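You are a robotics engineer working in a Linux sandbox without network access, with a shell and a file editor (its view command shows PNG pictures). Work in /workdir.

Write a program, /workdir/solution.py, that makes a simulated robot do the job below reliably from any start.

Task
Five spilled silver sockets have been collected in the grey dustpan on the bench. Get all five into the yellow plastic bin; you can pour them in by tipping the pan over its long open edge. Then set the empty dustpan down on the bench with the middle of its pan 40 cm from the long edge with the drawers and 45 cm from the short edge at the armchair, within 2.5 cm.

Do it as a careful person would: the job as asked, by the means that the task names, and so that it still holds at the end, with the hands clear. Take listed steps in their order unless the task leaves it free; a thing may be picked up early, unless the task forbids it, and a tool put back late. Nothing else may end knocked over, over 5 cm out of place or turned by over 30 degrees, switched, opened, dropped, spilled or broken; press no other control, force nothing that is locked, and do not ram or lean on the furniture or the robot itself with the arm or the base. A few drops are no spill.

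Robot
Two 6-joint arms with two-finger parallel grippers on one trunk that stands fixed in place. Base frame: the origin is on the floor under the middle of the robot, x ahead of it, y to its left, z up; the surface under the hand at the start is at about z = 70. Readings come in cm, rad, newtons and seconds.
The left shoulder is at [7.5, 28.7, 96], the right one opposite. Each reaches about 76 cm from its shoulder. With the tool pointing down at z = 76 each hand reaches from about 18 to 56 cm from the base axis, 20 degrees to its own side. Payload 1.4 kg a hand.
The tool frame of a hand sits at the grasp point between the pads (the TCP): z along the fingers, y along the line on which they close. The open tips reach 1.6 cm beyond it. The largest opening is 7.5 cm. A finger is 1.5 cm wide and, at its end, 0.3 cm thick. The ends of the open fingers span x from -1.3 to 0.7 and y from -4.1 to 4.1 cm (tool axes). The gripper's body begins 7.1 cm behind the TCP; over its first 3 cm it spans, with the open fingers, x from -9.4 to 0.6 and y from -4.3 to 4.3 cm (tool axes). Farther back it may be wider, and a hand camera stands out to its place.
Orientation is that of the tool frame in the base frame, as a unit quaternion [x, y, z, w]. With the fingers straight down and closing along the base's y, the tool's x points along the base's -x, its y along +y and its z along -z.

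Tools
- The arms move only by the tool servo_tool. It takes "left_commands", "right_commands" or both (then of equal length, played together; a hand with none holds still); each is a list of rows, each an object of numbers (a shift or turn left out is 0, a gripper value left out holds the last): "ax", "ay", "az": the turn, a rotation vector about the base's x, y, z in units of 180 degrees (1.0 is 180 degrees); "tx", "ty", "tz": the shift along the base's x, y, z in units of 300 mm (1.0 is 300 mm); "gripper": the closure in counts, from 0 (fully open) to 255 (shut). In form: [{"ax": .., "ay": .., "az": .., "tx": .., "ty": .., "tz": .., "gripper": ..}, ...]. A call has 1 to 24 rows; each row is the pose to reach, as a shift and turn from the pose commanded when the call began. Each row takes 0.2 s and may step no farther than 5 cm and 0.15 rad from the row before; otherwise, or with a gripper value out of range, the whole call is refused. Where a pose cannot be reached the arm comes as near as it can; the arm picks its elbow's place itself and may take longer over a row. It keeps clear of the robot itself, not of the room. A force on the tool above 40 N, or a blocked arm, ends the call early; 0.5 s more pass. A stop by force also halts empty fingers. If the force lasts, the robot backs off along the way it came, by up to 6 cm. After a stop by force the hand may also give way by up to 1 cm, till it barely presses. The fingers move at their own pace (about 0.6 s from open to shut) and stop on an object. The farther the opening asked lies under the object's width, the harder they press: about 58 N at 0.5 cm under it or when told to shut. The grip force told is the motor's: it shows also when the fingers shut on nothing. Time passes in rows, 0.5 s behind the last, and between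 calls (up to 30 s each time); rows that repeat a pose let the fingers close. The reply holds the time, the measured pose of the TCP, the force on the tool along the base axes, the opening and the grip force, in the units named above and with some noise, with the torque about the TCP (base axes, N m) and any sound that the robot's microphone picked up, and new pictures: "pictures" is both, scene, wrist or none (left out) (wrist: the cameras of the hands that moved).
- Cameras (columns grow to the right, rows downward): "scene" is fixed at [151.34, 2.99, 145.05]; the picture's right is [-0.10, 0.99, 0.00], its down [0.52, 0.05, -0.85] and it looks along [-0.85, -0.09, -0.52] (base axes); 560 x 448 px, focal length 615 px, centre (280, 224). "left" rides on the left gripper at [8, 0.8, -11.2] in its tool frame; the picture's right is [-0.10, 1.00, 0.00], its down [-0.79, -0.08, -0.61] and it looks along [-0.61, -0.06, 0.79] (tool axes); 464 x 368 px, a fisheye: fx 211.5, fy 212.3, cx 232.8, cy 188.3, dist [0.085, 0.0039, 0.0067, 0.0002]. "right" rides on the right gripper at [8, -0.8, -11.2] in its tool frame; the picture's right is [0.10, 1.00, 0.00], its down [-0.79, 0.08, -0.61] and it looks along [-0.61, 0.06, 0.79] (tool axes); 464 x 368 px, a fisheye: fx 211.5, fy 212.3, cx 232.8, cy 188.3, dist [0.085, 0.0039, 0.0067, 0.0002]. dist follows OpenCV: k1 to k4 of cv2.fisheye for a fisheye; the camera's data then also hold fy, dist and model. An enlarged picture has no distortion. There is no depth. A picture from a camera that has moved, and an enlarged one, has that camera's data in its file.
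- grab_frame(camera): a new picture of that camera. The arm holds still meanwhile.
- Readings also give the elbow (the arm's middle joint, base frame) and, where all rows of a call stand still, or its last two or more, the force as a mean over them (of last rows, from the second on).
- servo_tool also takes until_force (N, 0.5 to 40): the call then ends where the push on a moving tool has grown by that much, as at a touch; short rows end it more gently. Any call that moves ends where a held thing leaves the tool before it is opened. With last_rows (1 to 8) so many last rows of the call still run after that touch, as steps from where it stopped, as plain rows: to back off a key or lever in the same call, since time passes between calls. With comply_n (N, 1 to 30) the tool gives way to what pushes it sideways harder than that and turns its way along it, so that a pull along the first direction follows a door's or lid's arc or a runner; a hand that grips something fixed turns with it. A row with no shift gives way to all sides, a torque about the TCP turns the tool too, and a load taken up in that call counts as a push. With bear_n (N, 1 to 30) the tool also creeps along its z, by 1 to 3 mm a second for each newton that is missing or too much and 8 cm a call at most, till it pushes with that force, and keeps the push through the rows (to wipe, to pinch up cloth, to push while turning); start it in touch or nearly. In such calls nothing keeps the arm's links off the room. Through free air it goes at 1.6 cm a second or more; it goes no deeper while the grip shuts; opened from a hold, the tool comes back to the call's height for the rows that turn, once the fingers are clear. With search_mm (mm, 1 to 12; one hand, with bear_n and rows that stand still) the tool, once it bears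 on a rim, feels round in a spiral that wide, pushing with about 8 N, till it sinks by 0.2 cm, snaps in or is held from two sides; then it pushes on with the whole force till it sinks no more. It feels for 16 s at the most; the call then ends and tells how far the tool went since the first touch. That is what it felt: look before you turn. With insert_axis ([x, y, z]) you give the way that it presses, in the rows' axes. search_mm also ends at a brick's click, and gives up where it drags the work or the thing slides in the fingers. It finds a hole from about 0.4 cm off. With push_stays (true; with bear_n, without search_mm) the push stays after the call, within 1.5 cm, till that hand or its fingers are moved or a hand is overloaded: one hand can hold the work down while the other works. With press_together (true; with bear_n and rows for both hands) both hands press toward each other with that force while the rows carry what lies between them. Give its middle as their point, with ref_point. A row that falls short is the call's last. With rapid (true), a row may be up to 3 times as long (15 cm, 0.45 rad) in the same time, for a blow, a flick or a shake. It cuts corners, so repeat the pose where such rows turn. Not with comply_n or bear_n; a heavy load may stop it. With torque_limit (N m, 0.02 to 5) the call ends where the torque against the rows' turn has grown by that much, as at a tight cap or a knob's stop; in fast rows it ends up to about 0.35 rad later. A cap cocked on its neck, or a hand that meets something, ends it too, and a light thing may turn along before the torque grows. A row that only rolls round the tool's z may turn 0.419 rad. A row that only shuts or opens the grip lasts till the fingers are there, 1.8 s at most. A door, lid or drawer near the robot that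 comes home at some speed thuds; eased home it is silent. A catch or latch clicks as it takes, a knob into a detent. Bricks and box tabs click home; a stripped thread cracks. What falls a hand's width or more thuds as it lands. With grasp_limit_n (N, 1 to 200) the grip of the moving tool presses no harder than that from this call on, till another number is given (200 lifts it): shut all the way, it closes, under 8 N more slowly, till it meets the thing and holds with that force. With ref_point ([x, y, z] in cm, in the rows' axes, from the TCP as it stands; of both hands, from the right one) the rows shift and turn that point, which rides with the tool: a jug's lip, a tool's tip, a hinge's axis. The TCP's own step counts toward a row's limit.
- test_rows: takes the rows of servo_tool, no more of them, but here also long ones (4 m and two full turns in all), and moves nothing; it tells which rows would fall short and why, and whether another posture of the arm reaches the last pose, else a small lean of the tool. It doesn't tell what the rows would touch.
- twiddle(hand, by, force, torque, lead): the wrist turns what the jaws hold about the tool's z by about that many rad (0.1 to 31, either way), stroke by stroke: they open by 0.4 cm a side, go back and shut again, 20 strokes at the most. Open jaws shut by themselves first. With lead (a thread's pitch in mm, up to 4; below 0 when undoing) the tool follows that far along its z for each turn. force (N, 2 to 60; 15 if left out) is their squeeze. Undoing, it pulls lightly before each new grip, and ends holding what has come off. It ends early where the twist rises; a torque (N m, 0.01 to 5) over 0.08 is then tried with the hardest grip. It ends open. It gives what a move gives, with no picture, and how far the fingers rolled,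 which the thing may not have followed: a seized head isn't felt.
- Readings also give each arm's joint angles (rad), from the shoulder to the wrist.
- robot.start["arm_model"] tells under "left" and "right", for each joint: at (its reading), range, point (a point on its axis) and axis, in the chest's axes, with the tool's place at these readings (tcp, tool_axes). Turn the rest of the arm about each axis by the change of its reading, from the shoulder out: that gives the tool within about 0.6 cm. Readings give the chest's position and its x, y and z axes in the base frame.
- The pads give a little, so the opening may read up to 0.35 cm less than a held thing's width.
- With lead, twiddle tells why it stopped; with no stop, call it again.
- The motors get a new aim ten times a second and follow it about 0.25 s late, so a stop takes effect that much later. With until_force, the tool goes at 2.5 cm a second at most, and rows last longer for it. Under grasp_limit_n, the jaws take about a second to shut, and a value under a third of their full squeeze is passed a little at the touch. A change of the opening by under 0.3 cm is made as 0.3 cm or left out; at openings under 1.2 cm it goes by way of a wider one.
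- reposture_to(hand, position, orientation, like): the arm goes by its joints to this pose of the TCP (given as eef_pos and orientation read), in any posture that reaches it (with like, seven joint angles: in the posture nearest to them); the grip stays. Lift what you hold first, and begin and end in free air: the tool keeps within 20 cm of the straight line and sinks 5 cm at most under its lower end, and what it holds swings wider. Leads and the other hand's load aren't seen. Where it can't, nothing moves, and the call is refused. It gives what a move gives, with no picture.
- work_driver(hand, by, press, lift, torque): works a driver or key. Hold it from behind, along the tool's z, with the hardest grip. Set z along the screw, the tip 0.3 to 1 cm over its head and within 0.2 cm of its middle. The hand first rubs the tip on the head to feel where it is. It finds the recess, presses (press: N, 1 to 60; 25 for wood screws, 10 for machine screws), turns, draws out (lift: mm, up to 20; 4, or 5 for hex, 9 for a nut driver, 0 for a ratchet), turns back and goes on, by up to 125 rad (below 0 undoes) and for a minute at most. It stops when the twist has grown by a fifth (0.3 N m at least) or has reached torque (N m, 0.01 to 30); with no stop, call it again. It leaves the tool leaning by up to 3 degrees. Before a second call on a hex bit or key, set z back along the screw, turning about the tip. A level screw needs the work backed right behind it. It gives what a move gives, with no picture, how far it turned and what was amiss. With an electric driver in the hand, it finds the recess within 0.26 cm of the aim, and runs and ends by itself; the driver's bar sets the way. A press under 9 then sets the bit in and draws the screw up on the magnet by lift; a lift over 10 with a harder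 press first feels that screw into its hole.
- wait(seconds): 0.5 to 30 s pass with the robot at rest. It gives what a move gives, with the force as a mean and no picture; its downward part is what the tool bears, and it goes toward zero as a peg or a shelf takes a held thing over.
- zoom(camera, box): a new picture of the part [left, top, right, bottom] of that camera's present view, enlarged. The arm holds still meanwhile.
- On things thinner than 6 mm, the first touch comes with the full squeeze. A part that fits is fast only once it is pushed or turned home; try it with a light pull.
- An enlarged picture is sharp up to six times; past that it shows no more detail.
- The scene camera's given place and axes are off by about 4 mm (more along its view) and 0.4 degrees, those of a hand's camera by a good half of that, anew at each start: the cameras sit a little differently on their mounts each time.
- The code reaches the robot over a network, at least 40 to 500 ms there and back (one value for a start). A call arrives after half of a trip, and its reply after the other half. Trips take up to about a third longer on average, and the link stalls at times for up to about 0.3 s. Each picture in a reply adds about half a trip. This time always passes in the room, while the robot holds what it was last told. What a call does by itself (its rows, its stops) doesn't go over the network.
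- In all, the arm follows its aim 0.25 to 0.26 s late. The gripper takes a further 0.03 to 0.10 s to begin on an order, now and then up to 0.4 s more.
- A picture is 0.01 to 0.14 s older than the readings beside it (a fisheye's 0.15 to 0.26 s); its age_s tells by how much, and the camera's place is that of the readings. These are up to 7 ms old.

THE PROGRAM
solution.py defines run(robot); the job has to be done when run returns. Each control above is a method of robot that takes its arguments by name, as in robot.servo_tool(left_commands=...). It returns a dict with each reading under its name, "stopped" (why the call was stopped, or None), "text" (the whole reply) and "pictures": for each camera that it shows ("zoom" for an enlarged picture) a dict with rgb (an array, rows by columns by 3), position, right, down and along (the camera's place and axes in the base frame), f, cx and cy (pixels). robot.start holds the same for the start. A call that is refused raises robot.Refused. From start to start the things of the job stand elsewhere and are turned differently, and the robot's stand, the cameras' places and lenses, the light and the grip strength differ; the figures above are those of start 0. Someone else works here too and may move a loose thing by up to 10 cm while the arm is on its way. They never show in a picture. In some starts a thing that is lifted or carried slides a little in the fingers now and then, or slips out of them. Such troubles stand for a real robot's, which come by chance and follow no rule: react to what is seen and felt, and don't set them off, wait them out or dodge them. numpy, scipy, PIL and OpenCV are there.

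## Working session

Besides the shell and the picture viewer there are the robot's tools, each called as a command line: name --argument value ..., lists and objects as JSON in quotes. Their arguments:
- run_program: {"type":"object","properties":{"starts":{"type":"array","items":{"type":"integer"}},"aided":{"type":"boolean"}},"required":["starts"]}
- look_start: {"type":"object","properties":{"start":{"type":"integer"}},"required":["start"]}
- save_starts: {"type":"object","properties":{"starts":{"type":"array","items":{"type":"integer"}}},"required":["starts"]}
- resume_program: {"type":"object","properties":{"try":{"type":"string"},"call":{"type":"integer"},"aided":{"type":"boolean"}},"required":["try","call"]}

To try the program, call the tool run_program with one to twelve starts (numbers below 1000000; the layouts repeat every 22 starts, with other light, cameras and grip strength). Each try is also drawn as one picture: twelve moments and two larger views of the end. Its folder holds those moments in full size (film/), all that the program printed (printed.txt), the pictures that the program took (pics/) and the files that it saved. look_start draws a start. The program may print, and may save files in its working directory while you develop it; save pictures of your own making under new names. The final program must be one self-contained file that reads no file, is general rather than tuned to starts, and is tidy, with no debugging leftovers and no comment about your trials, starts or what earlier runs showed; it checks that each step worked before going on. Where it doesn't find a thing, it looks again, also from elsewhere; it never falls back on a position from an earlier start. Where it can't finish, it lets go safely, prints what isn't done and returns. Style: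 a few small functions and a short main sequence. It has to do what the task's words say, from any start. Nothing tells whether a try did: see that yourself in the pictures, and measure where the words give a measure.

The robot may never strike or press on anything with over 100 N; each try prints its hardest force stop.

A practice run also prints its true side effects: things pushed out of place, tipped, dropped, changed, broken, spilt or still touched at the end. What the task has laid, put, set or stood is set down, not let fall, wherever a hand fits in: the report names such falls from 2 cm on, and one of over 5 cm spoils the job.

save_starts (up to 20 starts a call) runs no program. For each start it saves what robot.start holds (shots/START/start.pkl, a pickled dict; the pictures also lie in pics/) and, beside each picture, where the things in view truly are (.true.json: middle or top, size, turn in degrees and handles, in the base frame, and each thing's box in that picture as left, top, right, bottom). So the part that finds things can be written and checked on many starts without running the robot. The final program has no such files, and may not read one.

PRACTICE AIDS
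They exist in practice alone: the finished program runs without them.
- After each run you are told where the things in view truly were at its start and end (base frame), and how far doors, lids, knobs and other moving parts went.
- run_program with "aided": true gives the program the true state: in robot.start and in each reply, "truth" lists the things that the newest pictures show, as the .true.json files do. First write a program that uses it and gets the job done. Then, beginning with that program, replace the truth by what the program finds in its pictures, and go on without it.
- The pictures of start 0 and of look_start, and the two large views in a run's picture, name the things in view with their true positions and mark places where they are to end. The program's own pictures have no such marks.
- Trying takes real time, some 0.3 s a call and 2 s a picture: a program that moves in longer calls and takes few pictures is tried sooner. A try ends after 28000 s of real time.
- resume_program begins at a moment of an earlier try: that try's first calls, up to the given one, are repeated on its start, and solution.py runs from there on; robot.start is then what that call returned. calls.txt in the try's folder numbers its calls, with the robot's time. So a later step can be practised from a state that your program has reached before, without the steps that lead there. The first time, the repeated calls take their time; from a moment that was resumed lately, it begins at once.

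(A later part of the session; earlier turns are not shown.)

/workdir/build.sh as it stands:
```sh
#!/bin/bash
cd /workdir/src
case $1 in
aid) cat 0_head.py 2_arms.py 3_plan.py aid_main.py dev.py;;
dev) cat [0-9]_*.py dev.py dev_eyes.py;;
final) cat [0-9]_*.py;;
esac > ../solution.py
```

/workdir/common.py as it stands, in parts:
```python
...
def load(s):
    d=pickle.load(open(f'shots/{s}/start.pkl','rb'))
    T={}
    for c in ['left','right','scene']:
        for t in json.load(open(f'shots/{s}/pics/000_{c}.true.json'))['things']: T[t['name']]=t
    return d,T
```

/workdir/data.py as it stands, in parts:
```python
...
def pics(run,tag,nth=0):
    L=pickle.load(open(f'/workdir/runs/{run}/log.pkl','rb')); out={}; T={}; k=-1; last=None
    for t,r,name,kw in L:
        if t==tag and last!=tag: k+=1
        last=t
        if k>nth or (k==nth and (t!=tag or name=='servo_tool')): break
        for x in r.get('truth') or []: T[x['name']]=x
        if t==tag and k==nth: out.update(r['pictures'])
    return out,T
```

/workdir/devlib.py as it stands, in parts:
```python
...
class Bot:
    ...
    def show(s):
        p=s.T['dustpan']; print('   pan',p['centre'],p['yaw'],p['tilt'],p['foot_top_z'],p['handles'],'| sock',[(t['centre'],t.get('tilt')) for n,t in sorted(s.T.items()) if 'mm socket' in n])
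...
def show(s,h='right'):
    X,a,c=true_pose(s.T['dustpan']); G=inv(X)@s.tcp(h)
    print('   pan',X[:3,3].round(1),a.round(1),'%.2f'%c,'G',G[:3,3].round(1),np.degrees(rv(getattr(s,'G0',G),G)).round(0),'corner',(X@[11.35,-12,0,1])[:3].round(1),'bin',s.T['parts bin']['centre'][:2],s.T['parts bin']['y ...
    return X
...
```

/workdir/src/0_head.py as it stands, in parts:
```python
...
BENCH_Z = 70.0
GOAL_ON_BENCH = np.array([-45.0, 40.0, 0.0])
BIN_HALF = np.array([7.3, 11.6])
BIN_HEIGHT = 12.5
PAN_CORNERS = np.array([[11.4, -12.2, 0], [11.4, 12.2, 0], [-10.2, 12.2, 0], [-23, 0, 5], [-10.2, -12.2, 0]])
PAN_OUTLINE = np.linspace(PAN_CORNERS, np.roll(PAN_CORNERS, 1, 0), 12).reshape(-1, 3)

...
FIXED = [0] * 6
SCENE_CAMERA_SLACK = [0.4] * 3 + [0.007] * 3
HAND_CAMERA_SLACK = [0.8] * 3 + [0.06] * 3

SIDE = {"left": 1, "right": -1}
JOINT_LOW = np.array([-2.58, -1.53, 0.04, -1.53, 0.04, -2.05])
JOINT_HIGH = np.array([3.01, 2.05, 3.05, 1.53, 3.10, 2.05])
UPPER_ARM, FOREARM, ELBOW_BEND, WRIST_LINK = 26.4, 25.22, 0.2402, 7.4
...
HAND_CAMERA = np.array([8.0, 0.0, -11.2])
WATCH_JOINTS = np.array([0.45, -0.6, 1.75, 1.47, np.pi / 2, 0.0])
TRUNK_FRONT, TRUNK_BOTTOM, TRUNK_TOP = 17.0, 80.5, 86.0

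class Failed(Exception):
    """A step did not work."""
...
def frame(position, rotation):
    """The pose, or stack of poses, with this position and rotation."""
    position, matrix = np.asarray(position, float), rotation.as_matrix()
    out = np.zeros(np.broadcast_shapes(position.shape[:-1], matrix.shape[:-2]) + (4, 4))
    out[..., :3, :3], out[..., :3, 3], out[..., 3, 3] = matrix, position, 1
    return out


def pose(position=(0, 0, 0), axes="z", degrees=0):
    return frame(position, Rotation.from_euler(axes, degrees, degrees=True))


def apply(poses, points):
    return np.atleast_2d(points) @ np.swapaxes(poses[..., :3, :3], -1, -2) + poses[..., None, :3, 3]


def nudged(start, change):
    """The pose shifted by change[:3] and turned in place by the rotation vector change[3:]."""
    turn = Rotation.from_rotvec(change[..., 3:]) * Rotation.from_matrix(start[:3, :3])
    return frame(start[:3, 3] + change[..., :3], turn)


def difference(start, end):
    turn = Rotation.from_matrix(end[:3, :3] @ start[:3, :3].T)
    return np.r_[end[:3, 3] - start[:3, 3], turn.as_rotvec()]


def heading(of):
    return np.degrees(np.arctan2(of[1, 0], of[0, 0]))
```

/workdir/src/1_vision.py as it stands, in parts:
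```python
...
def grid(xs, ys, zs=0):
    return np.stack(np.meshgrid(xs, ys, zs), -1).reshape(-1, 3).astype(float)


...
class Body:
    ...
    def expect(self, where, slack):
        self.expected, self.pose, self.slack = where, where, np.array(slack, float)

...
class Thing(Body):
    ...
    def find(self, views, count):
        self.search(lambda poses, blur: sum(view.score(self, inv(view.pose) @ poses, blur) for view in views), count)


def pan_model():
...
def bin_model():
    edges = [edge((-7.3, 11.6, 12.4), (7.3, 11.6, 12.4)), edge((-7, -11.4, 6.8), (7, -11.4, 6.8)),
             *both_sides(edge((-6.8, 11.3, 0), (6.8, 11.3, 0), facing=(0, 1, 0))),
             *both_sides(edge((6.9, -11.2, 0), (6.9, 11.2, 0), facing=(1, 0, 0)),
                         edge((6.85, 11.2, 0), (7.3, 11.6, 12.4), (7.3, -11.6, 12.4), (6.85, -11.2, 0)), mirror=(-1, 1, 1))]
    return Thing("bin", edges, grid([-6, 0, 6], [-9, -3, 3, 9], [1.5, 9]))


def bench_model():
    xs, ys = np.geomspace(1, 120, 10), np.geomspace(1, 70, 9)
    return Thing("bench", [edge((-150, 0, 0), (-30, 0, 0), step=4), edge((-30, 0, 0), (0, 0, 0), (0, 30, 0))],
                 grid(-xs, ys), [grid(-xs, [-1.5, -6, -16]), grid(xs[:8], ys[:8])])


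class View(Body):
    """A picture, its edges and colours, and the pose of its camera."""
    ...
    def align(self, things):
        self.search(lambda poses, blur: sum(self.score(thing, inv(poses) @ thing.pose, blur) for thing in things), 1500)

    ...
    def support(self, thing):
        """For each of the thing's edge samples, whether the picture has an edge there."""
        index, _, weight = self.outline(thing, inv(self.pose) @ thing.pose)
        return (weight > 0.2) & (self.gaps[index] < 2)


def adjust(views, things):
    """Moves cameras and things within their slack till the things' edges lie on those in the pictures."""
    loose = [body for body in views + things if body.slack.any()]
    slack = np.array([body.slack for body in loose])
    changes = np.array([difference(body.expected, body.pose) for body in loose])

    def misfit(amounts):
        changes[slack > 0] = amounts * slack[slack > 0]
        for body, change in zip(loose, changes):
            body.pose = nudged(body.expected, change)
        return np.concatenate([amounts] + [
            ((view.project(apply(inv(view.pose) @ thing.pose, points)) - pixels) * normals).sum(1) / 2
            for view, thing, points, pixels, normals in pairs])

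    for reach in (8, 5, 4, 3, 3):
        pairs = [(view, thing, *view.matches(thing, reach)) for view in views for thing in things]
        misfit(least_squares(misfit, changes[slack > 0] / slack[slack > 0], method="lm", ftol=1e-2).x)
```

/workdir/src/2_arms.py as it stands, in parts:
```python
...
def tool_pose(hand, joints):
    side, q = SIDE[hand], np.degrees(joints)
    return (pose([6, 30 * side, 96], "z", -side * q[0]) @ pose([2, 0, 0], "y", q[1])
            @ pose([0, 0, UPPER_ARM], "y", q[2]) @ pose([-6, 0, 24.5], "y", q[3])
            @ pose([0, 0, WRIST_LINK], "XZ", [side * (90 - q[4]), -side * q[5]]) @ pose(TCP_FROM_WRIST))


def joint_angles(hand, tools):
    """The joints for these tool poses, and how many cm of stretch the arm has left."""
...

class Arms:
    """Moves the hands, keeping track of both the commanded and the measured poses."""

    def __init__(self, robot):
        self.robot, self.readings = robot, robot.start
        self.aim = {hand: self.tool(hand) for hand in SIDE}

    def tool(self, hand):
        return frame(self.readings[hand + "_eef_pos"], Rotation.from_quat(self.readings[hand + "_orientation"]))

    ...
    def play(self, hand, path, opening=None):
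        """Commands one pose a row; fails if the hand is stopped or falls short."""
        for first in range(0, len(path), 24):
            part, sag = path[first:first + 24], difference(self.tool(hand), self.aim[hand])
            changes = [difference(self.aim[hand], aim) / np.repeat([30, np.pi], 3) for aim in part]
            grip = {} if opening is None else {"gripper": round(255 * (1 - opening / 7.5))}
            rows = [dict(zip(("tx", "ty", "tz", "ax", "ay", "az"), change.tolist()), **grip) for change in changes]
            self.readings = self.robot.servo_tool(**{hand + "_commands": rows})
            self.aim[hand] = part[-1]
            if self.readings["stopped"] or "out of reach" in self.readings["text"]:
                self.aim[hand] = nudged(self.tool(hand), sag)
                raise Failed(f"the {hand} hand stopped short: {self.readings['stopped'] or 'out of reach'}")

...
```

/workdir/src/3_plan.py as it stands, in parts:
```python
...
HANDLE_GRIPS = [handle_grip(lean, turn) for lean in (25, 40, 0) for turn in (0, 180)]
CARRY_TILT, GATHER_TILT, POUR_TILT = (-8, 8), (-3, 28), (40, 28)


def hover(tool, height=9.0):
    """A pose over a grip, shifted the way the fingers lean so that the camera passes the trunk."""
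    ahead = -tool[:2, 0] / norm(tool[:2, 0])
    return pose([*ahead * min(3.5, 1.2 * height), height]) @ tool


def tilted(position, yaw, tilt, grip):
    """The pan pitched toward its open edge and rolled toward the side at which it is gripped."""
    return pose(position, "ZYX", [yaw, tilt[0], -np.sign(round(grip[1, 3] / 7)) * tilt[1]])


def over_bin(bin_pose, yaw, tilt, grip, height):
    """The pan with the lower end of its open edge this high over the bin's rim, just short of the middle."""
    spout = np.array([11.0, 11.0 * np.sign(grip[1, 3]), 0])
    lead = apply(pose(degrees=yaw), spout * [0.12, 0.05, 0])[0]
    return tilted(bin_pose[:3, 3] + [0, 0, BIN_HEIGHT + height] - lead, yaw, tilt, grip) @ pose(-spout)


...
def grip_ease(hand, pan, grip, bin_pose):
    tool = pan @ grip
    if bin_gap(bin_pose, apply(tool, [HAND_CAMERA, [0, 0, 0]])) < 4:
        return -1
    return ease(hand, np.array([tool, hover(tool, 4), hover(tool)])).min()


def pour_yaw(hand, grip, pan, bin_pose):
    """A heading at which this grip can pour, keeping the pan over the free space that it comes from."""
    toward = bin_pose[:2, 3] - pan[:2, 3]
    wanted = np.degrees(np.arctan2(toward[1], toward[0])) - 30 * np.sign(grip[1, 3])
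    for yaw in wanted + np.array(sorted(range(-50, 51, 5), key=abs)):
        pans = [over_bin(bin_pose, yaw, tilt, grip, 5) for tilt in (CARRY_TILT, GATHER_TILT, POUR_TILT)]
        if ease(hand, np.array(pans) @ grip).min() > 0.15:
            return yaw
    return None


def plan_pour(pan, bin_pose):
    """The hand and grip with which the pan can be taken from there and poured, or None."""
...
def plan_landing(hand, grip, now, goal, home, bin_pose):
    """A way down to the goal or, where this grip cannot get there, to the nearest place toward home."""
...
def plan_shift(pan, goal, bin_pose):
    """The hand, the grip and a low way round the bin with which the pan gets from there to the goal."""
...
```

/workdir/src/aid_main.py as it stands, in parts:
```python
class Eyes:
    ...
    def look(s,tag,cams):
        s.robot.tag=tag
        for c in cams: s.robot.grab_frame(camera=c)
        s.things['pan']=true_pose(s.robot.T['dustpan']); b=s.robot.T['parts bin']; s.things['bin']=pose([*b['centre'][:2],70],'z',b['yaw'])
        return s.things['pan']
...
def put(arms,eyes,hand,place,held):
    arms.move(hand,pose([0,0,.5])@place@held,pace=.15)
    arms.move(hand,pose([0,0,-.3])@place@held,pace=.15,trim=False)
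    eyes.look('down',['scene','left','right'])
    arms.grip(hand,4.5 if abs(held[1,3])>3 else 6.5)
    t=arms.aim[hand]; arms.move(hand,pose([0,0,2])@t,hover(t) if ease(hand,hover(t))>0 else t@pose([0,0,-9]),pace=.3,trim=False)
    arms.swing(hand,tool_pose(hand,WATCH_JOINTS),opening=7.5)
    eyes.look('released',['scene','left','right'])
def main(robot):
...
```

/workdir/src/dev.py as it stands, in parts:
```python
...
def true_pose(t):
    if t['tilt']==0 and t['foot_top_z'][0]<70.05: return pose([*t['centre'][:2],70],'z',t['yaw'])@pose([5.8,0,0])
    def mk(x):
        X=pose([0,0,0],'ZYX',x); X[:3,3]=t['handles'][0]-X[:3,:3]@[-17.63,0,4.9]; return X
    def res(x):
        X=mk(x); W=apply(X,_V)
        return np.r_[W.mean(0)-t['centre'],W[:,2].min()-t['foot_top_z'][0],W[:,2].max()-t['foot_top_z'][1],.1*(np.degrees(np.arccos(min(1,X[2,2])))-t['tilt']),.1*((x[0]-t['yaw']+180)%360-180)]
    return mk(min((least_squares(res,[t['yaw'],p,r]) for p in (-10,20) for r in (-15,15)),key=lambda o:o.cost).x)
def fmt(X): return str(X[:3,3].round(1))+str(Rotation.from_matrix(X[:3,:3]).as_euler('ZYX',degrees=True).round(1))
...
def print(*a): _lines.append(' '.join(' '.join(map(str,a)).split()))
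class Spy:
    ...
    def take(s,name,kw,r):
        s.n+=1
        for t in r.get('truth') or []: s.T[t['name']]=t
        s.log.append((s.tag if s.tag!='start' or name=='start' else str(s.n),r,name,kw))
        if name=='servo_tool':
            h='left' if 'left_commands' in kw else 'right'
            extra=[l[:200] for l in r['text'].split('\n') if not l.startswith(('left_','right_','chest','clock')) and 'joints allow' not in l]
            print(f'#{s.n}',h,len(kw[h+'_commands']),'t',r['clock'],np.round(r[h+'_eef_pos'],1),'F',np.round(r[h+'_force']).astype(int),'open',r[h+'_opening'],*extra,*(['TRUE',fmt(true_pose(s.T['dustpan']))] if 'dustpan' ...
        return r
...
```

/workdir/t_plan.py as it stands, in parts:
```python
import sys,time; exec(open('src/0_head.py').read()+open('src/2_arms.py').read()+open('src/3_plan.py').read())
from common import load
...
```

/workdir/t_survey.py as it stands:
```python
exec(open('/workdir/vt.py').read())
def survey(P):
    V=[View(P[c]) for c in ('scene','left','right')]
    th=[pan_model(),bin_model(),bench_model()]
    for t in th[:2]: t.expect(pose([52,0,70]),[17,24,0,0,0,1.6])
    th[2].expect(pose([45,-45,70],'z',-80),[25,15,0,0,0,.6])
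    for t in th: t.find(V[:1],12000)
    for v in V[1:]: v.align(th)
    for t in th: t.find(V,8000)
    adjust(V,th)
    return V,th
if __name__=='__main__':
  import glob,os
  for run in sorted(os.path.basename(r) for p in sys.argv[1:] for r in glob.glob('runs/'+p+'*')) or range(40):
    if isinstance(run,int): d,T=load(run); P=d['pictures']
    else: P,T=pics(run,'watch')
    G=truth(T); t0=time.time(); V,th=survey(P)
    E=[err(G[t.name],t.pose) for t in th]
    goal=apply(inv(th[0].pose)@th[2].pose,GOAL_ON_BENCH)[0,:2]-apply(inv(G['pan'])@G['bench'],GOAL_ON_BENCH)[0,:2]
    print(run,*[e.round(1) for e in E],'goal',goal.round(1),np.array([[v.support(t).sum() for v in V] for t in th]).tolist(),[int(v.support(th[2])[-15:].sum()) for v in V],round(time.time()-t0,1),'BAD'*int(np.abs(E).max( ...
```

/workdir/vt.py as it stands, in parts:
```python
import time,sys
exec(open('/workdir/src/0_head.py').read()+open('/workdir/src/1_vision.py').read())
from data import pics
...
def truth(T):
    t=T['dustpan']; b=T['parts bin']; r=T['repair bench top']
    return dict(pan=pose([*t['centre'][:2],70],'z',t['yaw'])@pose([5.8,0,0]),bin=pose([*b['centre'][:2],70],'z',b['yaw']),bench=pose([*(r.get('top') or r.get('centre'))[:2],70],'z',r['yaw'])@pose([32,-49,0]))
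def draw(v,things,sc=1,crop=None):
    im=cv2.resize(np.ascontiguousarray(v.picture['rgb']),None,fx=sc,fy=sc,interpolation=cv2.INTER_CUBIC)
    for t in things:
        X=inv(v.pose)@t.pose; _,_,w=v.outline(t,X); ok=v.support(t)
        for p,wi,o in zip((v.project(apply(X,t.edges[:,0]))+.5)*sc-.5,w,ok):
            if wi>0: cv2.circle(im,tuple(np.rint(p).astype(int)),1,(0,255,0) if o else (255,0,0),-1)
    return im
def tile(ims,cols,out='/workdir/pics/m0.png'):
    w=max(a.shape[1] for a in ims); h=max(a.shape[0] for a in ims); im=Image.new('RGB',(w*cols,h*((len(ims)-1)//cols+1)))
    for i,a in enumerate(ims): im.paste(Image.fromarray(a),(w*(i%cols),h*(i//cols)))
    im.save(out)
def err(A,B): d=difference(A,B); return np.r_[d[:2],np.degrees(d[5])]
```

```bash
cd /workdir && python - <<'E'
s=open('src/1_vision.py').read()
s=s.replace("[grid(-xs, [-1.5, -6, -16]), grid(xs[:8], ys[:8])])","[grid(-xs, [-1.5, -6, -16]), grid(xs[:4], ys[:7]), grid(range(7, 40, 4), range(3, 70, 6))])")
open('src/1_vision.py','w').write(s)
E
cat > t_look.py <<'E'
from t_survey import *
import pickle,glob,os
exec(open('src/2_arms.py').read()+open('src/3_plan.py').read())
src=open('src/dev.py').read(); exec(src[src.index('_V='):src.index('_lines=')])
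def tool(r,h): return frame(r[h+'_eef_pos'],Rotation.from_quat(r[h+'_orientation']))
for run in sorted(os.path.basename(r) for p in sys.argv[1:] for r in glob.glob('runs/'+p+'*')):
    L=pickle.load(open(f'runs/{run}/log.pkl','rb')); P,T=pics(run,'watch'); V,th=survey(P); cam=V[0].pose; pan,bn,bench=th; bench.expect(bench.pose,FIXED)
    W=pan.pose@inv(truth(T)['pan']); print(run); T={}; P={}; held=None
    for i,(tag,r,name,kw) in enumerate(L):
        for x in r.get('truth') or []: T[x['name']]=x
        if name=='servo_tool': last=r; hand='left' if 'left_commands' in kw else 'right'; P={}
        if name!='grab_frame': continue
        P.update(r['pictures'])
        if (i+1<len(L) and L[i+1][2]=='grab_frame') or tag in('watch','shut'): continue
        t0=time.time(); air=tag not in ('hover','at','released')
        V={c:View(p) for c,p in P.items() if not(air and c==hand)}
        if air: pan.expect(tool(last,hand)@inv(held),[1.2]*3+[.08]*3); E0=pan.pose
        else: pan.expect(pose([*pan.pose[:2,3],70],'z',heading(pan.pose)),[5,5,0,0,0,.25] if tag!='at' else FIXED)
        bn.expect(bn.pose,[5,5,0,0,0,.25] if tag!='at' else FIXED)
        if 'scene' in V:
            V['scene'].expect(cam,FIXED)
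            for t in th[:2]: t.find([V['scene']],3000)
        for c,v in V.items():
            if c!='scene': v.align(th)
        if 'scene' in V:
            for t in th[:2]: t.find(list(V.values()),3000)
        adjust(list(V.values()),th)
        d=difference(W@true_pose(T['dustpan']),pan.pose)*[1,1,1,57,57,57]; extra=''
        if tag in('hover','at'):
            v=V[hand]; tt=v.pose@inv(v.expected)@tool(last,hand); extra='tool',(difference(tool(last,hand),tt)*[1,1,1,57,57,57]).round(1)
            if tag=='at': held=inv(pan.pose)@tool(last,hand)
        if air: extra='prior',(difference(W@true_pose(T['dustpan']),E0)*[1,1,1,57,57,57]).round(1)
        b=T['parts bin']
        print(' ',tag,d.round(1),err(W@pose([*b['centre'][:2],70],'z',b['yaw']),bn.pose).round(1),[int(v.support(pan).sum()) for v in V.values()],*extra)
E
export OMP_NUM_THREADS=1 OPENBLAS_NUM_THREADS=1; (python t_look.py 010_start11 011_start41 011_start6 011_start7 > /tmp/a.txt 2>&1 &  python t_survey.py > /tmp/b.txt; wait); sed 's/  */ /g' /tmp/a.txt; grep BAD /tmp/b.txt
```

```text
010_start11
 hover [ 0.1 -0. 0. 0. 0. -0.9] [ 0. -0. -0.] [73, 49, 65] tool [-0.4 -0.7 0.1 1. -1. -0.4]
 at [ 0.1 -0. 0. 0. 0. -0.9] [ 0. -0. -0.] [28] tool [ 0.7 -2. -0.9 -2. 1.6 -9.7]
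 lift [ 0.3 -0.1 -0.1 -0. 0.9 -0.5] [-0. 0. -0.2] [84, 55] prior [ 0.2 0.1 0. 0.5 0.2 -0.5]
 over [ 0.2 -0. -0.1 -0.1 0.8 -0.8] [-0. 0. 0.3] [86, 60] prior [ 0.2 -0.3 -0. 1. 0.1 -0.5]
 gather [ 0.4 -0.1 -0.2 -0.2 0.8 -0.2] [-0. 0. 0.3] [77, 62] prior [ 0.3 -0.3 -0.2 0.6 0. -0.3]
 poured [ 0.2 0.1 -0.3 -0.4 0. -1. ] [ 0. -0. -0.3] [71, 48] prior [ 0.2 -0.4 0.4 1. 0. -0.6]
 above [ 0.3 0.2 -0.5 -0.2 0.4 -0.5] [ 0.1 0. -0.2] [78, 53] prior [ 0.2 -0.1 -0.1 0.5 0.5 -0.6]
 down [ 0.1 0. -0.1 0.2 1. -0.3] [ 0.1 0.1 -0.1] [73, 56] prior [ 0. -0.1 -0.2 0.6 0.8 -0.7]
 released [-0.1 -0.1 0. 0. 0. -0.5] [ 0.1 0. -0.3] [72, 89, 72]
 hover [ 0.1 -0. 0. 0. 0. -1.2] [ 0.1 0. -0.2] [81, 72, 71] tool [-0.7 0.7 -0.4 2.2 2.4 1.5]
 at [ 0.1 -0. 0. 0. 0. -1.2] [ 0.1 0. -0.2] [12] tool [-0.6 -0.3 -1. 0.3 0.6 -5.5]
 lift3 [ 0.2 0. -0.1 -1.2 0.6 0.2] [ 0.1 0.1 -0.1] [89, 80] prior [-0.2 -0.6 0.2 -1.2 0.2 -2. ]
 above2 [ 0.2 -0.1 -0.3 -0.5 -0.3 -0.3] [ 0.1 0. -0.1] [74, 45] prior [ 0.1 -0.2 0.3 0.5 -1.4 -2.5]
 down [ 0.3 0.3 -0.6 0.6 0.6 -0.5] [ 0.1 0. -0.1] [68, 44] prior [ 0.2 0. 0.1 0.7 -1.1 -2.2]
 released [ 0.1 -0.3 0. 0. 0. -0.4] [ 0.1 0. -0.3] [61, 84, 37]
011_start41
 hover [0.1 0.1 0. 0. 0. 0.1] [ 0.4 -0.1 0.2] [73, 64, 54] tool [-1.8 -0.9 -0.9 1.8 2. 0.9]
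 at [0.1 0.1 0. 0. 0. 0.1] [ 0.4 -0.1 0.2] [28] tool [-1.2 0.1 -0.8 2. 3.6 -2.2]
 lift [ 0.1 0.1 -0.3 -0.7 0.7 0. ] [ 0.4 -0.1 0.5] [85, 70] prior [ 0.2 -0.5 0.7 -2.1 0.4 -0.6]
 over [ 0.3 0.1 -0.1 -1.4 -0.6 -0.3] [ 0.4 -0.1 0.4] [84, 60] prior [ 0.4 -1. 1.6 -3.8 -3. -0.2]
 gather [ 0.1 0.1 -0.1 -1.7 -0.5 -0.8] [ 0.4 -0.1 0.6] [80, 67] prior [-0.1 -0.6 1.7 -4.6 -2.2 -0.3]
 poured [ 0.2 0.4 -0.1 -2.8 1.6 -0.9] [ 0.4 -0.1 0.7] [72, 56] prior [ 0. -0.6 -0. -4.6 -2. -0.3]
 above [ 0.1 0.1 -0.2 -0.8 0.5 -0.2] [ 0.4 -0.1 0.5] [83, 61] prior [ 0.5 -0.7 1.1 -2.1 -3.2 0. ]
 down [ 0.1 0.3 -0.3 -0.9 1.1 0.4] [ 0.4 -0.2 0.5] [82, 48] prior [ 0.2 -0.9 1.1 -2.1 -3. -0.2]
 released [0. 0.1 0. 0. 0. 0.4] [ 0.4 -0.1 0.8] [83, 70, 55]
011_start6
 hover [ 0. 0. 0. 0. 0. -0.8] [ 0.2 -0.2 1.1] [76, 49, 60] tool [ 0.6 -2. -2.2 -7.2 -2. 1.3]
 at [-1.1 -1.4 0. 0. 0. 1.2] [ 0.2 -0.2 1.1] [39] tool [ 0.1 -2.7 -1.3 -7.8 -0.5 -1.7]
 lift [-0. -0.1 -0. -0.5 0.8 0.1] [ 0.2 -0.2 0.1] [80, 52] prior [-2.8 -1.8 -0.8 -2.7 4.6 -4.3]
 over [ 0.2 -0. -0. 0. 0.4 -0.2] [ 0.2 -0.2 1.1] [82, 55] prior [-0.9 -2.7 -0.7 -4.6 2.1 -3. ]
 gather [ 0.2 -0. 0.3 -0.9 0.4 -0.2] [ 0.2 -0.2 0.4] [84, 57] prior [-0.5 -2.1 -1.6 -5.6 2.2 -2.5]
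 poured [-0.1 0.1 0.3 -4.8 -1.5 -1.4] [ 0.1 -0.2 -0.2] [59, 36] prior [-2.9 -1.1 -2. -6.3 1.4 5. ]
 above [-0.2 -0.3 -0.2 -6.7 4.9 0.4] [ 0.1 -0.2 0.2] [84, 60] prior [-1.9 -2.5 -0.4 -9.4 7.4 -2.9]
011_start7
 hover [-0.1 -0. 0. 0. 0. 0.2] [0.1 0.4 0.8] [82, 54, 63] tool [-0. -1.1 -0.2 1.3 0. -1.3]
 at [-0.1 -0. 0. 0. 0. 0.2] [0.1 0.4 0.8] [29] tool [ 1.5 -3. -2.3 -8.1 2.2 -7.6]
 lift [-0.1 -0.1 -0.1 -0.7 0.3 0.9] [-0.1 0.2 1.4] [81, 53] prior [-0.3 0.4 0.4 -1. -0.8 0.4]
 over [ 0.2 0.1 0.1 -0. -0.1 0.2] [-0. 0.3 1.2] [82, 68] prior [ 0.2 0.2 0.3 -0.6 -1.4 0.8]
 gather [ 0.4 0. 0.2 0.3 -0.2 0.2] [0. 0.3 1.4] [79, 67] prior [ 0.1 0.2 0.1 -0.2 -1.5 -0.1]
 poured [-0.5 0.2 -0.2 -0.5 0. 0.3] [-0.3 0.4 1.1] [80, 57] prior [-0.1 0.3 -0.2 -0.5 -1.2 0.7]
 above [-0. -0.3 0.2 0.3 -0.7 -0.3] [-0.2 0.3 1.2] [85, 58] prior [-0.1 0.5 0.3 -0.6 -1.1 0.8]
 down [-0.4 -0.2 -0. 1.1 -0.9 -1.7] [-0.2 0.4 1. ] [86, 51] prior [-0.4 0.4 0.3 -0.6 -0.6 0.3]
 released [-0.2 0. 0. 0. 0. 0.9] [-0.2 0.4 0.8] [87, 87, 71]
 hover [-0.2 -0. 0. 0. 0. 0.7] [-0.2 0.3 0.9] [89, 75, 73] tool [-0.1 -0.6 0.6 1.5 -2.1 -1.4]
 at [-0.2 -0. 0. 0. 0. 0.7] [-0.2 0.3 0.9] [32] tool [ 0.1 -0.6 0.5 1.5 -1.6 -1.5]
 lift3 [-0.1 -0.2 0.1 -0.4 -0.3 -0.7] [-0. 0.4 0.9] [91, 67] prior [ 0.2 0.4 0. -0.8 0.7 2.4]
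 above2 [-0.4 -0.3 -0. 0.2 -0.1 -0.5] [-0.2 0.4 1. ] [85, 76] prior [ 0.1 0.4 -0. -0.6 0.8 2.2]
 down [-0.3 -0.3 0.2 0.7 0. -0.7] [-0.1 0.4 0.9] [91, 73] prior [-0. 0.3 0. -0.4 1.2 2. ]
 released [-0.3 -0.1 0. 0. 0. -0.2] [-0.2 0.4 0.9] [88, 84, 76]
0 [ 0.5  0.8 -0.1] [-0.1  0.2 -0.3] [-31.8  30.  -90. ] goal [41.4  2.9] [[87, 74, 64], [46, 14, 53], [13, 14, 24]] [0, 4, 13] 8.7 BAD
11 [-0.8  0.3  0.1] [-0.7  0.4  0.1] [-6.2  5.7 -0.2] goal [-7.4  0.1] [[77, 73, 69], [74, 38, 33], [20, 22, 24]] [0, 1, 1] 9.0 BAD
22 [-0.3  0.4  0.4] [ 0.  -0.3 -0.3] [-14.   14.3   0. ] goal [-19.4   0.1] [[79, 79, 67], [51, 39, 40], [23, 20, 22]] [0, 0, 1] 7.7 BAD
25 [-0.6  0.1  0. ] [-0.4 -0.1  1.2] [-13.9  13.5  -0.3] goal [-18.7   0.2] [[79, 73, 67], [67, 55, 27], [19, 22, 12]] [0, 7, 0] 7.5 BAD
31 [-0.6 -0.1  0.6] [-0.5 -0.3  0.3] [-18.9  18.6   0.2] goal [-26.1   0.2] [[81, 77, 66], [61, 45, 17], [28, 21, 18]] [7, 4, 3] 7.8 BAD
36 [-0.2  0.4 -0.1] [-0.1  0.6 -0.5] [-3.2  3.3 -0.4] goal [-3.9  0.2] [[62, 72, 74], [71, 38, 41], [23, 13, 27]] [0, 2, 2] 7.9 BAD
37 [-0.3  0.3 -0.1] [  -0.4    0.1 -179.8] [ 0.  -0.4 -0.3] goal [0.8 0. ] [[89, 76, 66], [56, 47, 45], [33, 11, 20]] [9, 2, 1] 7.9 BAD
```

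```bash
cd /workdir && python - <<'E'
from t_survey import *
ims=[[],[]]
for run,hand,nth in (('011_start6','right',0),('011_start41','left',0),('010_start11','left',1)):
    P,T=pics(run,'watch'); V,th=survey(P); W=th[0].pose@inv(truth(T)['pan'])
    for i,tag in enumerate(('hover','at')):
        P,T=pics(run,tag,nth); th[0].pose=W@truth(T)['pan']
        for t in th: t.expect(t.pose,FIXED)
        v=View(P[hand])
        if tag=='at': v.pose=v.expected@corr
        else: v.align(th); adjust([v],th); corr=inv(v.expected)@v.pose
        ims[i].append(draw(v,th,1))
tile(ims[0]+ims[1],3)
E
```

```text
(no output)
```

View /workdir/pics/m0.png

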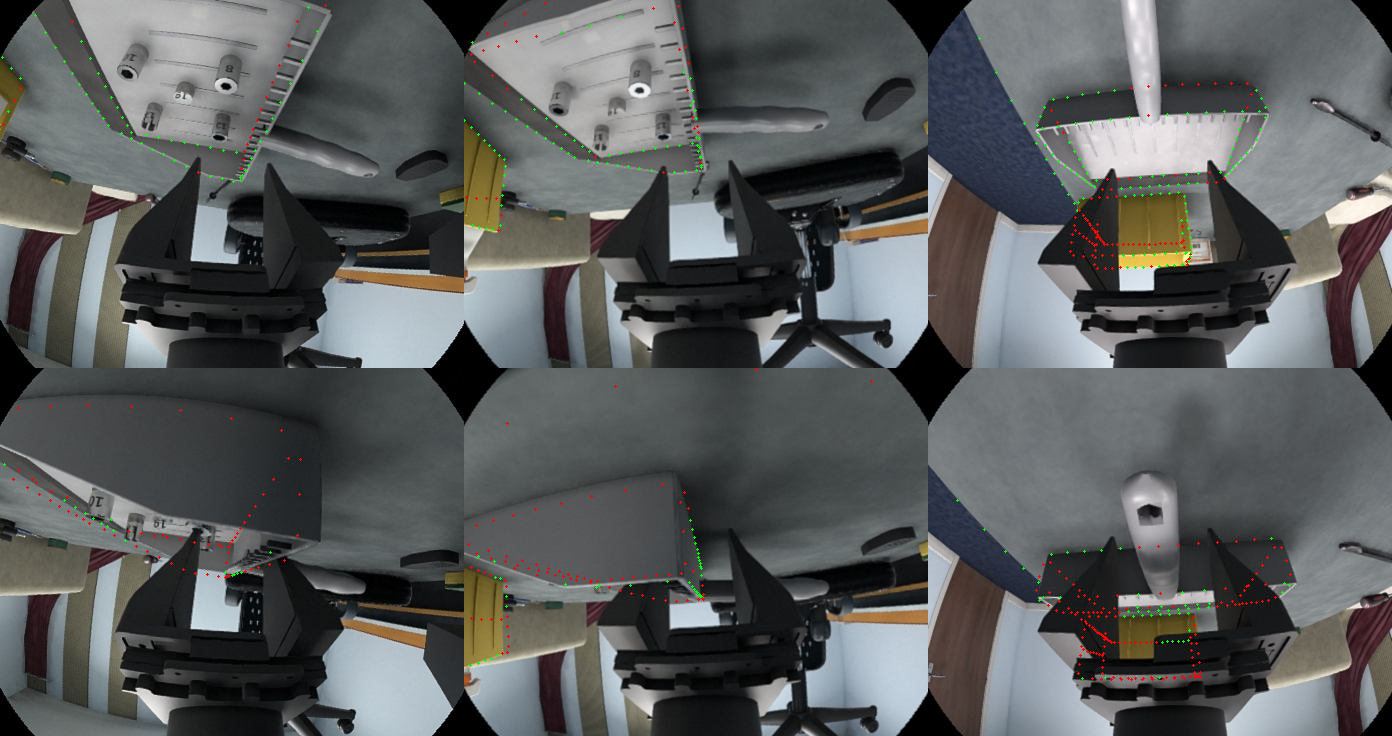

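```bash
cd /workdir && cat >> src/1_vision.py <<'E'


class Eyes:
    """Keeps track of the pan, the bin and the bench."""

    def __init__(self, robot):
        self.robot, self.scene_camera, self.views = robot, None, {}
        self.things = self.pan, self.bin, self.bench = [pan_model(), bin_model(), bench_model()]

    def look(self, hands, effort):
        """Fits the things to new pictures from the scene camera and these hands; tells whether they show."""
        self.views = {name: View(self.robot.grab_frame(camera=name)["pictures"][name]) for name in ("scene", *hands)}
        views, loose = list(self.views.values()), [thing for thing in self.things if thing.slack.any()]
        if self.scene_camera is not None:
            views[0].expect(self.scene_camera, FIXED)
        for thing in loose:
            thing.find(views[:1], effort)
        for view in views[1:]:
            view.align(self.things)
        for thing in loose:
            thing.find(views, effort)
        adjust(views, self.things)
        return all(max(view.support(thing).mean() for view in views) > 0.35 for thing in (self.pan, self.bin))

    def survey(self):
        """Finds the pan and the bin anywhere and, till it is known, the bench's corner."""
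        for thing in (self.pan, self.bin):
            thing.expect(pose([52, 0, BENCH_Z]), ANYWHERE)
        if self.scene_camera is not None:
            return self.look(SIDE, 16000)
        self.bench.expect(pose([45, -45, BENCH_Z], "z", -80), [25, 15, 0, 0, 0, 0.5])
        if not (self.look(SIDE, 16000) and self.corner_shows()):
            return False
        self.scene_camera = self.views["scene"].pose
        self.bench.expect(self.bench.pose, FIXED)
        return True

    def corner_shows(self):
        short = self.bench.edges[:, 0, 1] > 0
        support = np.array([view.support(self.bench) for view in self.views.values()])
        things = apply(inv(self.bench.pose), [self.pan.pose[:3, 3], self.bin.pose[:3, 3]])
        return support[:, short].sum() >= 8 and support[:, ~short].sum() >= 25 and (things[:, :2] * [-1, 1] > 2).all()

    def recheck(self):
        """Finds the standing pan and the bin near where they were."""
        for thing in (self.pan, self.bin):
            thing.expect(pose([*thing.pose[:2, 3], BENCH_Z], "z", heading(thing.pose)), NEARBY)
        return self.look(SIDE, 4000)

    def follow(self, pan, free_hand):
        """Finds the held pan near this pose, and the bin near where it was."""
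        self.pan.expect(pan, IN_HAND)
        self.bin.expect(self.bin.pose, NEARBY)
        return self.look([free_hand], 4000)

    def goal(self):
        return apply(self.bench.pose, GOAL_ON_BENCH)[0]

    def as_read(self, hand):
        """Turns true poses near this hand into those that its readings would give."""
        return self.views[hand].expected @ inv(self.views[hand].pose)
E
python - <<'E'
s=open('src/0_head.py').read()
s=s.replace("HAND_CAMERA_SLACK = [0.8] * 3 + [0.06] * 3\n","HAND_CAMERA_SLACK = [0.8] * 3 + [0.06] * 3\nANYWHERE = [17, 24, 0, 0, 0, 1.6]\nNEARBY = [5, 5, 0, 0, 0, 0.3]\nIN_HAND = [1.5] * 3 + [0.12] * 3\n")
s=s.replace('SIDE = {"left": 1, "right": -1}\n','SIDE = {"left": 1, "right": -1}\nOTHER = {"left": "right", "right": "left"}\n')
s=s.replace("[0.45, -0.6, 1.75","[0.25, -0.6, 1.75")
open('src/0_head.py','w').write(s)

s=open('src/2_arms.py').read()
s=s[:s.index('class Arms')]+'''def nearest_joints(hand, tool):
    return joint_angles(hand, tool)[0].clip(JOINT_LOW + [0.03, 0.03, 0.45, 0.03, 0.03, 0.03], JOINT_HIGH - 0.03)


class Arms:
    """Moves the hands. A hand's aim is where it would be if no load made it sag."""

    def __init__(self, robot):
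        self.robot, self.readings = robot, robot.start
        self.aim = {hand: self.tool(hand) for hand in SIDE}

    def tool(self, hand):
        return frame(self.readings[hand + "_eef_pos"], Rotation.from_quat(self.readings[hand + "_orientation"]))

    def opening(self, hand):
        return self.readings[hand + "_opening"]

    def play(self, hand, path, opening=None):
        """Commands one pose a row; fails if the hand is stopped or loses what it holds."""
        grip = {} if opening is None else {"gripper": round(255 * (1 - opening / 7.5))}
        for part in np.array_split(path, len(path) // 24 + 1):
            changes = [difference(self.aim[hand], aim) / np.repeat([30, np.pi], 3) for aim in part]
            rows = [dict(zip(("tx", "ty", "tz", "ax", "ay", "az"), change.tolist()), **grip) for change in changes]
            self.readings = self.robot.servo_tool(**{hand + "_commands": rows})
            self.aim[hand] = self.tool(hand) if self.readings["stopped"] else part[-1]
            if self.readings["stopped"]:
                raise Failed(self.readings["stopped"])

    def move(self, hand, *stops, pace=0.8, opening=None, loaded=True):
        """Goes through the poses in straight lines, aiming off by the present sag unless the load comes off."""
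        sag = difference(self.tool(hand), self.aim[hand]) * loaded
        path = [self.aim[hand]]
        for stop in stops:
            change = difference(path[-1], tool_pose(hand, nearest_joints(hand, nudged(stop, sag))))
            count = int(max(norm(change[:3]) / 5, norm(change[3:]) / 0.15) / pace) + 1
            path += list(nudged(path[-1], np.linspace(0, change, count + 1)[1:]))
        self.play(hand, path[1:] + path[-1:], opening)

    def swing(self, hand, joints, opening):
        """Goes a long way with an empty hand, turning all joints evenly."""
        way = np.linspace(nearest_joints(hand, self.aim[hand]), joints, 7)[1:]
        self.move(hand, *[tool_pose(hand, between) for between in way], opening=opening, loaded=False)
        self.aim[hand] = self.tool(hand)

    def grip(self, hand, opening):
        self.play(hand, [self.aim[hand]] * 3, opening)

    def park(self, hand, joints=WATCH_JOINTS):
        """Takes the empty hand up and back to where its camera overlooks the bench."""
        if np.abs(nearest_joints(hand, self.tool(hand)) - joints).max() > 0.12:
            rise = BENCH_Z + SAFE_HEIGHT - self.tool(hand)[2, 3]
            if rise > 0:
                self.move(hand, *[hover(self.tool(hand), rise * part) for part in (0.2, 0.4, 1)], pace=0.4, loaded=False)
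            self.swing(hand, joints, 7.5)
'''
open('src/2_arms.py','w').write(s)

s=open('src/3_plan.py').read()
a=s.index("def hover"); b=s.index("def tilted")
s=s[:a]+'''def hover(tool, height):
    """A pose over a grip; near the trunk it is shifted the way the fingers lean, so that the camera passes."""
    ahead = -tool[:2, 0] / norm(tool[:2, 0])
    shift = np.clip(1.4 * (TRUNK_FRONT + 7 - apply(tool, HAND_CAMERA)[0, 0]), 0, min(height, 7))
    return pose([*ahead * shift, height]) @ tool


'''+s[b:]
s=s.replace("np.array([tool, hover(tool, 4), hover(tool)])","np.array([hover(tool, height) for height in (0, 3, 6, HOVER_HEIGHT)])")
s=s.replace("CARRY_TILT, GATHER_TILT, POUR_TILT = (-8, 8), (-3, 28), (40, 28)\n","CARRY_TILT = (-8, 8)\nPOUR_STAGES = [(CARRY_TILT, 7), ((-3, 28), 3.5), ((10, 28), 1.5), ((21, 28), 1.5), ((30, 28), 1.5), ((41, 28), 1.5)]\n")
s=s.replace("[over_bin(bin_pose, yaw, tilt, grip, 5) for tilt in (CARRY_TILT, GATHER_TILT, POUR_TILT)]","[over_bin(bin_pose, yaw, tilt, grip, height + 3) for tilt, height in POUR_STAGES]")
open('src/3_plan.py','w').write(s)
s=open('src/0_head.py').read()
s=s.replace("BIN_HEIGHT = 12.5\n","BIN_HEIGHT = 12.5\nHOVER_HEIGHT, SAFE_HEIGHT = 11.0, 20.0\n")
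open('src/0_head.py','w').write(s)
E
cat > src/4_steps.py <<'E'


# ---------------------------------------------------------------- steps

def look_round(arms, eyes):
    """Takes both hands clear and finds the things, from other viewpoints if need be."""
    for change in VIEWPOINTS:
        for hand in sorted(SIDE, key=lambda hand: arms.tool(hand)[2, 3]):
            arms.park(hand, WATCH_JOINTS + change)
        if (eyes.scene_camera is not None and eyes.recheck()) or eyes.survey():
            return
    raise Failed("the dustpan, the bin or the bench's corner is not to be seen")


def has_moved(before, after):
    return norm(apply(before, PAN_CORNERS) - apply(after, PAN_CORNERS), axis=1).max() > 2.5


class Hold:
    """The pan in one hand, from taking it to letting it go."""

    def __init__(self, arms, eyes, hand, grip):
        self.arms, self.eyes, self.hand, self.grip = arms, eyes, hand, grip
        self.home, self.width = eyes.pan.pose, WALL_WIDTH if abs(grip[1, 3]) > 1 else HANDLE_WIDTH
        self.take()

    def take(self):
        """Goes over the grip, corrects by the hand's own camera, goes down and shuts on the pan."""
        arms, eyes, hand, bin_before = self.arms, self.eyes, self.hand, self.eyes.bin.pose
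        arms.swing(hand, nearest_joints(hand, hover(self.home @ self.grip, SAFE_HEIGHT)), self.width + 4.2)
        to_reading = np.eye(4)
        for _ in range(2):
            arms.move(hand, to_reading @ hover(eyes.pan.pose @ self.grip, HOVER_HEIGHT), pace=0.4)
            if not eyes.recheck() or has_moved(self.home, eyes.pan.pose) or norm((bin_before - eyes.bin.pose)[:3, 3]) > 2:
                raise Failed("the dustpan or the bin is no longer where it was")
            to_reading = eyes.as_read(hand)
        for heights in ((7, 4.5), (0,)):
            arms.move(hand, *[to_reading @ hover(eyes.pan.pose @ self.grip, height) for height in heights], pace=0.25)
        self.tool = inv(eyes.pan.pose) @ arms.tool(hand)
        arms.grip(hand, 0)
        if not 0.4 * self.width < arms.opening(hand) < self.width + 0.5:
            arms.grip(hand, self.width + 4.2)
            raise Failed("the fingers missed the dustpan")

    def carry(self, *pans, pace):
        """Takes the pan through these poses, then sees how it now sits in the fingers."""
        self.arms.move(self.hand, *[pan @ self.tool for pan in pans], pace=pace)
        tool = self.arms.tool(self.hand)
        if self.arms.opening(self.hand) < 0.4 * self.width:
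            raise Failed("the dustpan slipped out of the fingers")
        if any(self.eyes.follow(tool @ inv(self.tool), OTHER[self.hand]) for _ in range(2)):
            self.tool = inv(self.eyes.pan.pose) @ tool
        return tool @ inv(self.tool)

    def set_down(self, way):
        """Follows the way to its end on the bench, lets the bench take the weight and opens."""
        for stop in way[:-1]:
            self.carry(stop, pace=0.35)
        self.carry(pose([0, 0, 1]) @ way[-1], pace=0.15)
        self.arms.move(self.hand, pose([0, 0, -0.3]) @ way[-1] @ self.tool, pace=0.15, loaded=False)
        self.arms.grip(self.hand, self.width + 4.2)


def empty_pan(arms, eyes):
    """Lifts the pan, pours over one end of its open edge into the bin, and sets it down at or near the goal."""
    hand, grip = plan_pour(eyes.pan.pose, eyes.bin.pose)
    hold = Hold(arms, eyes, hand, grip)
    for height in (5, 7, SAFE_HEIGHT):
        raised = hover(hold.home @ grip, height) @ inv(grip)
        pan = hold.carry(tilted(raised[:3, 3], heading(hold.home), CARRY_TILT, grip), pace=0.2)
    yaw = pour_yaw(hand, grip, hold.home, eyes.bin.pose)
    for tilt, height in POUR_STAGES:
        for _ in range(3):
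            pan = hold.carry(over_bin(eyes.bin.pose, yaw, tilt, grip, height), pace=0.2)
            if norm(difference(pan, over_bin(eyes.bin.pose, yaw, tilt, grip, height))[:2]) < 2.5:
                break
    pan = hold.carry(*[over_bin(eyes.bin.pose, yaw, tilt, grip, 7) for tilt in ((20, 20), (0, 0))], pace=0.5)
    hold.set_down(plan_landing(hand, grip, over_bin(eyes.bin.pose, yaw, (0, 0), grip, 7), eyes.goal(), hold.home, eyes.bin.pose))


def shift_pan(arms, eyes):
    hand, grip, way = plan_shift(eyes.pan.pose, eyes.goal(), eyes.bin.pose)
    Hold(arms, eyes, hand, grip).set_down(way)


def run(robot):
    arms, eyes, poured = Arms(robot), Eyes(robot), False
    for _ in range(8):
        try:
            look_round(arms, eyes)
            if not poured:
                empty_pan(arms, eyes)
                poured = True
            elif norm(eyes.pan.pose[:3, 3] - eyes.goal()) > 1.0:
                shift_pan(arms, eyes)
            else:
                return
        except Failed as trouble:
            print("Trouble:", trouble)
E
python - <<'E'
s=open('/workdir/src/0_head.py').read()
s=s.replace("BIN_HEIGHT = 12.5\n","BIN_HEIGHT = 12.5\nWALL_WIDTH, HANDLE_WIDTH = 0.3, 2.2\n")
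s=s.replace("TRUNK_FRONT,","VIEWPOINTS = np.array([[0, 0, 0, 0, 0, 0], [-0.3, 0.3, -0.2, 0, 0, 0], [0.3, 0.3, -0.3, 0, 0, 0]])\nTRUNK_FRONT,")
open('/workdir/src/0_head.py','w').write(s)
E
cat > src/dev_eyes.py <<'E'
_look=Eyes.look
def _spy_look(s,hands,effort):
    s.robot.looks=getattr(s.robot,'__dict__',{}).get('looks',-1)+1; s.robot.tag='watch' if s.robot.looks==0 else f'L{s.robot.looks}'
    ok=_look(s,hands,effort); T=s.robot.T; D=[1,1,1,57.3,57.3,57.3]
    s.robot.log.append((s.robot.tag,dict(pictures={},things={t.name:t.pose for t in s.things},cams={c:v.pose for c,v in s.views.items()}),'fit',{}))
    e=[]
    if 'dustpan' in T: e=['ERR',(difference(true_pose(T['dustpan']),s.pan.pose)*D).round(1),(s.bin.pose[:2,3]-T['parts bin']['centre'][:2]).round(1)]
    print('  ',s.robot.tag,'ok' if ok else 'NOTSEEN','pan',fmt(s.pan.pose),'bin',s.bin.pose[:2,3].round(1),round(heading(s.bin.pose)),[[int(v.support(t).sum()) for v in s.views.values()] for t in s.things[:2]],*e,*(['goal',s.goal()[:2].round(1),'corner',s.corner_shows()] if effort>5000 else []))
    return ok
Eyes.look=_spy_look
_as_read=Eyes.as_read
def _spy_read(s,hand):
    X=_as_read(s,hand); r=next(r for t,r,n,k in s.robot.log[::-1] if n=='servo_tool'); t=frame(r[hand+'_eef_pos'],Rotation.from_quat(r[hand+'_orientation']))
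    print('   toolerr',(difference(t,inv(X)@t)*[1,1,1,57.3,57.3,57.3]).round(1)); return X
Eyes.as_read=_spy_read
E
sed -i "s/,\*extra,\*(\['TRUE',fmt(true_pose(s.T\['dustpan'\]))\] if 'dustpan' in s.T else \[\]))/,*extra)/" src/dev.py; ./build.sh dev; python -c "import solution"
```

```text
(no output)
```

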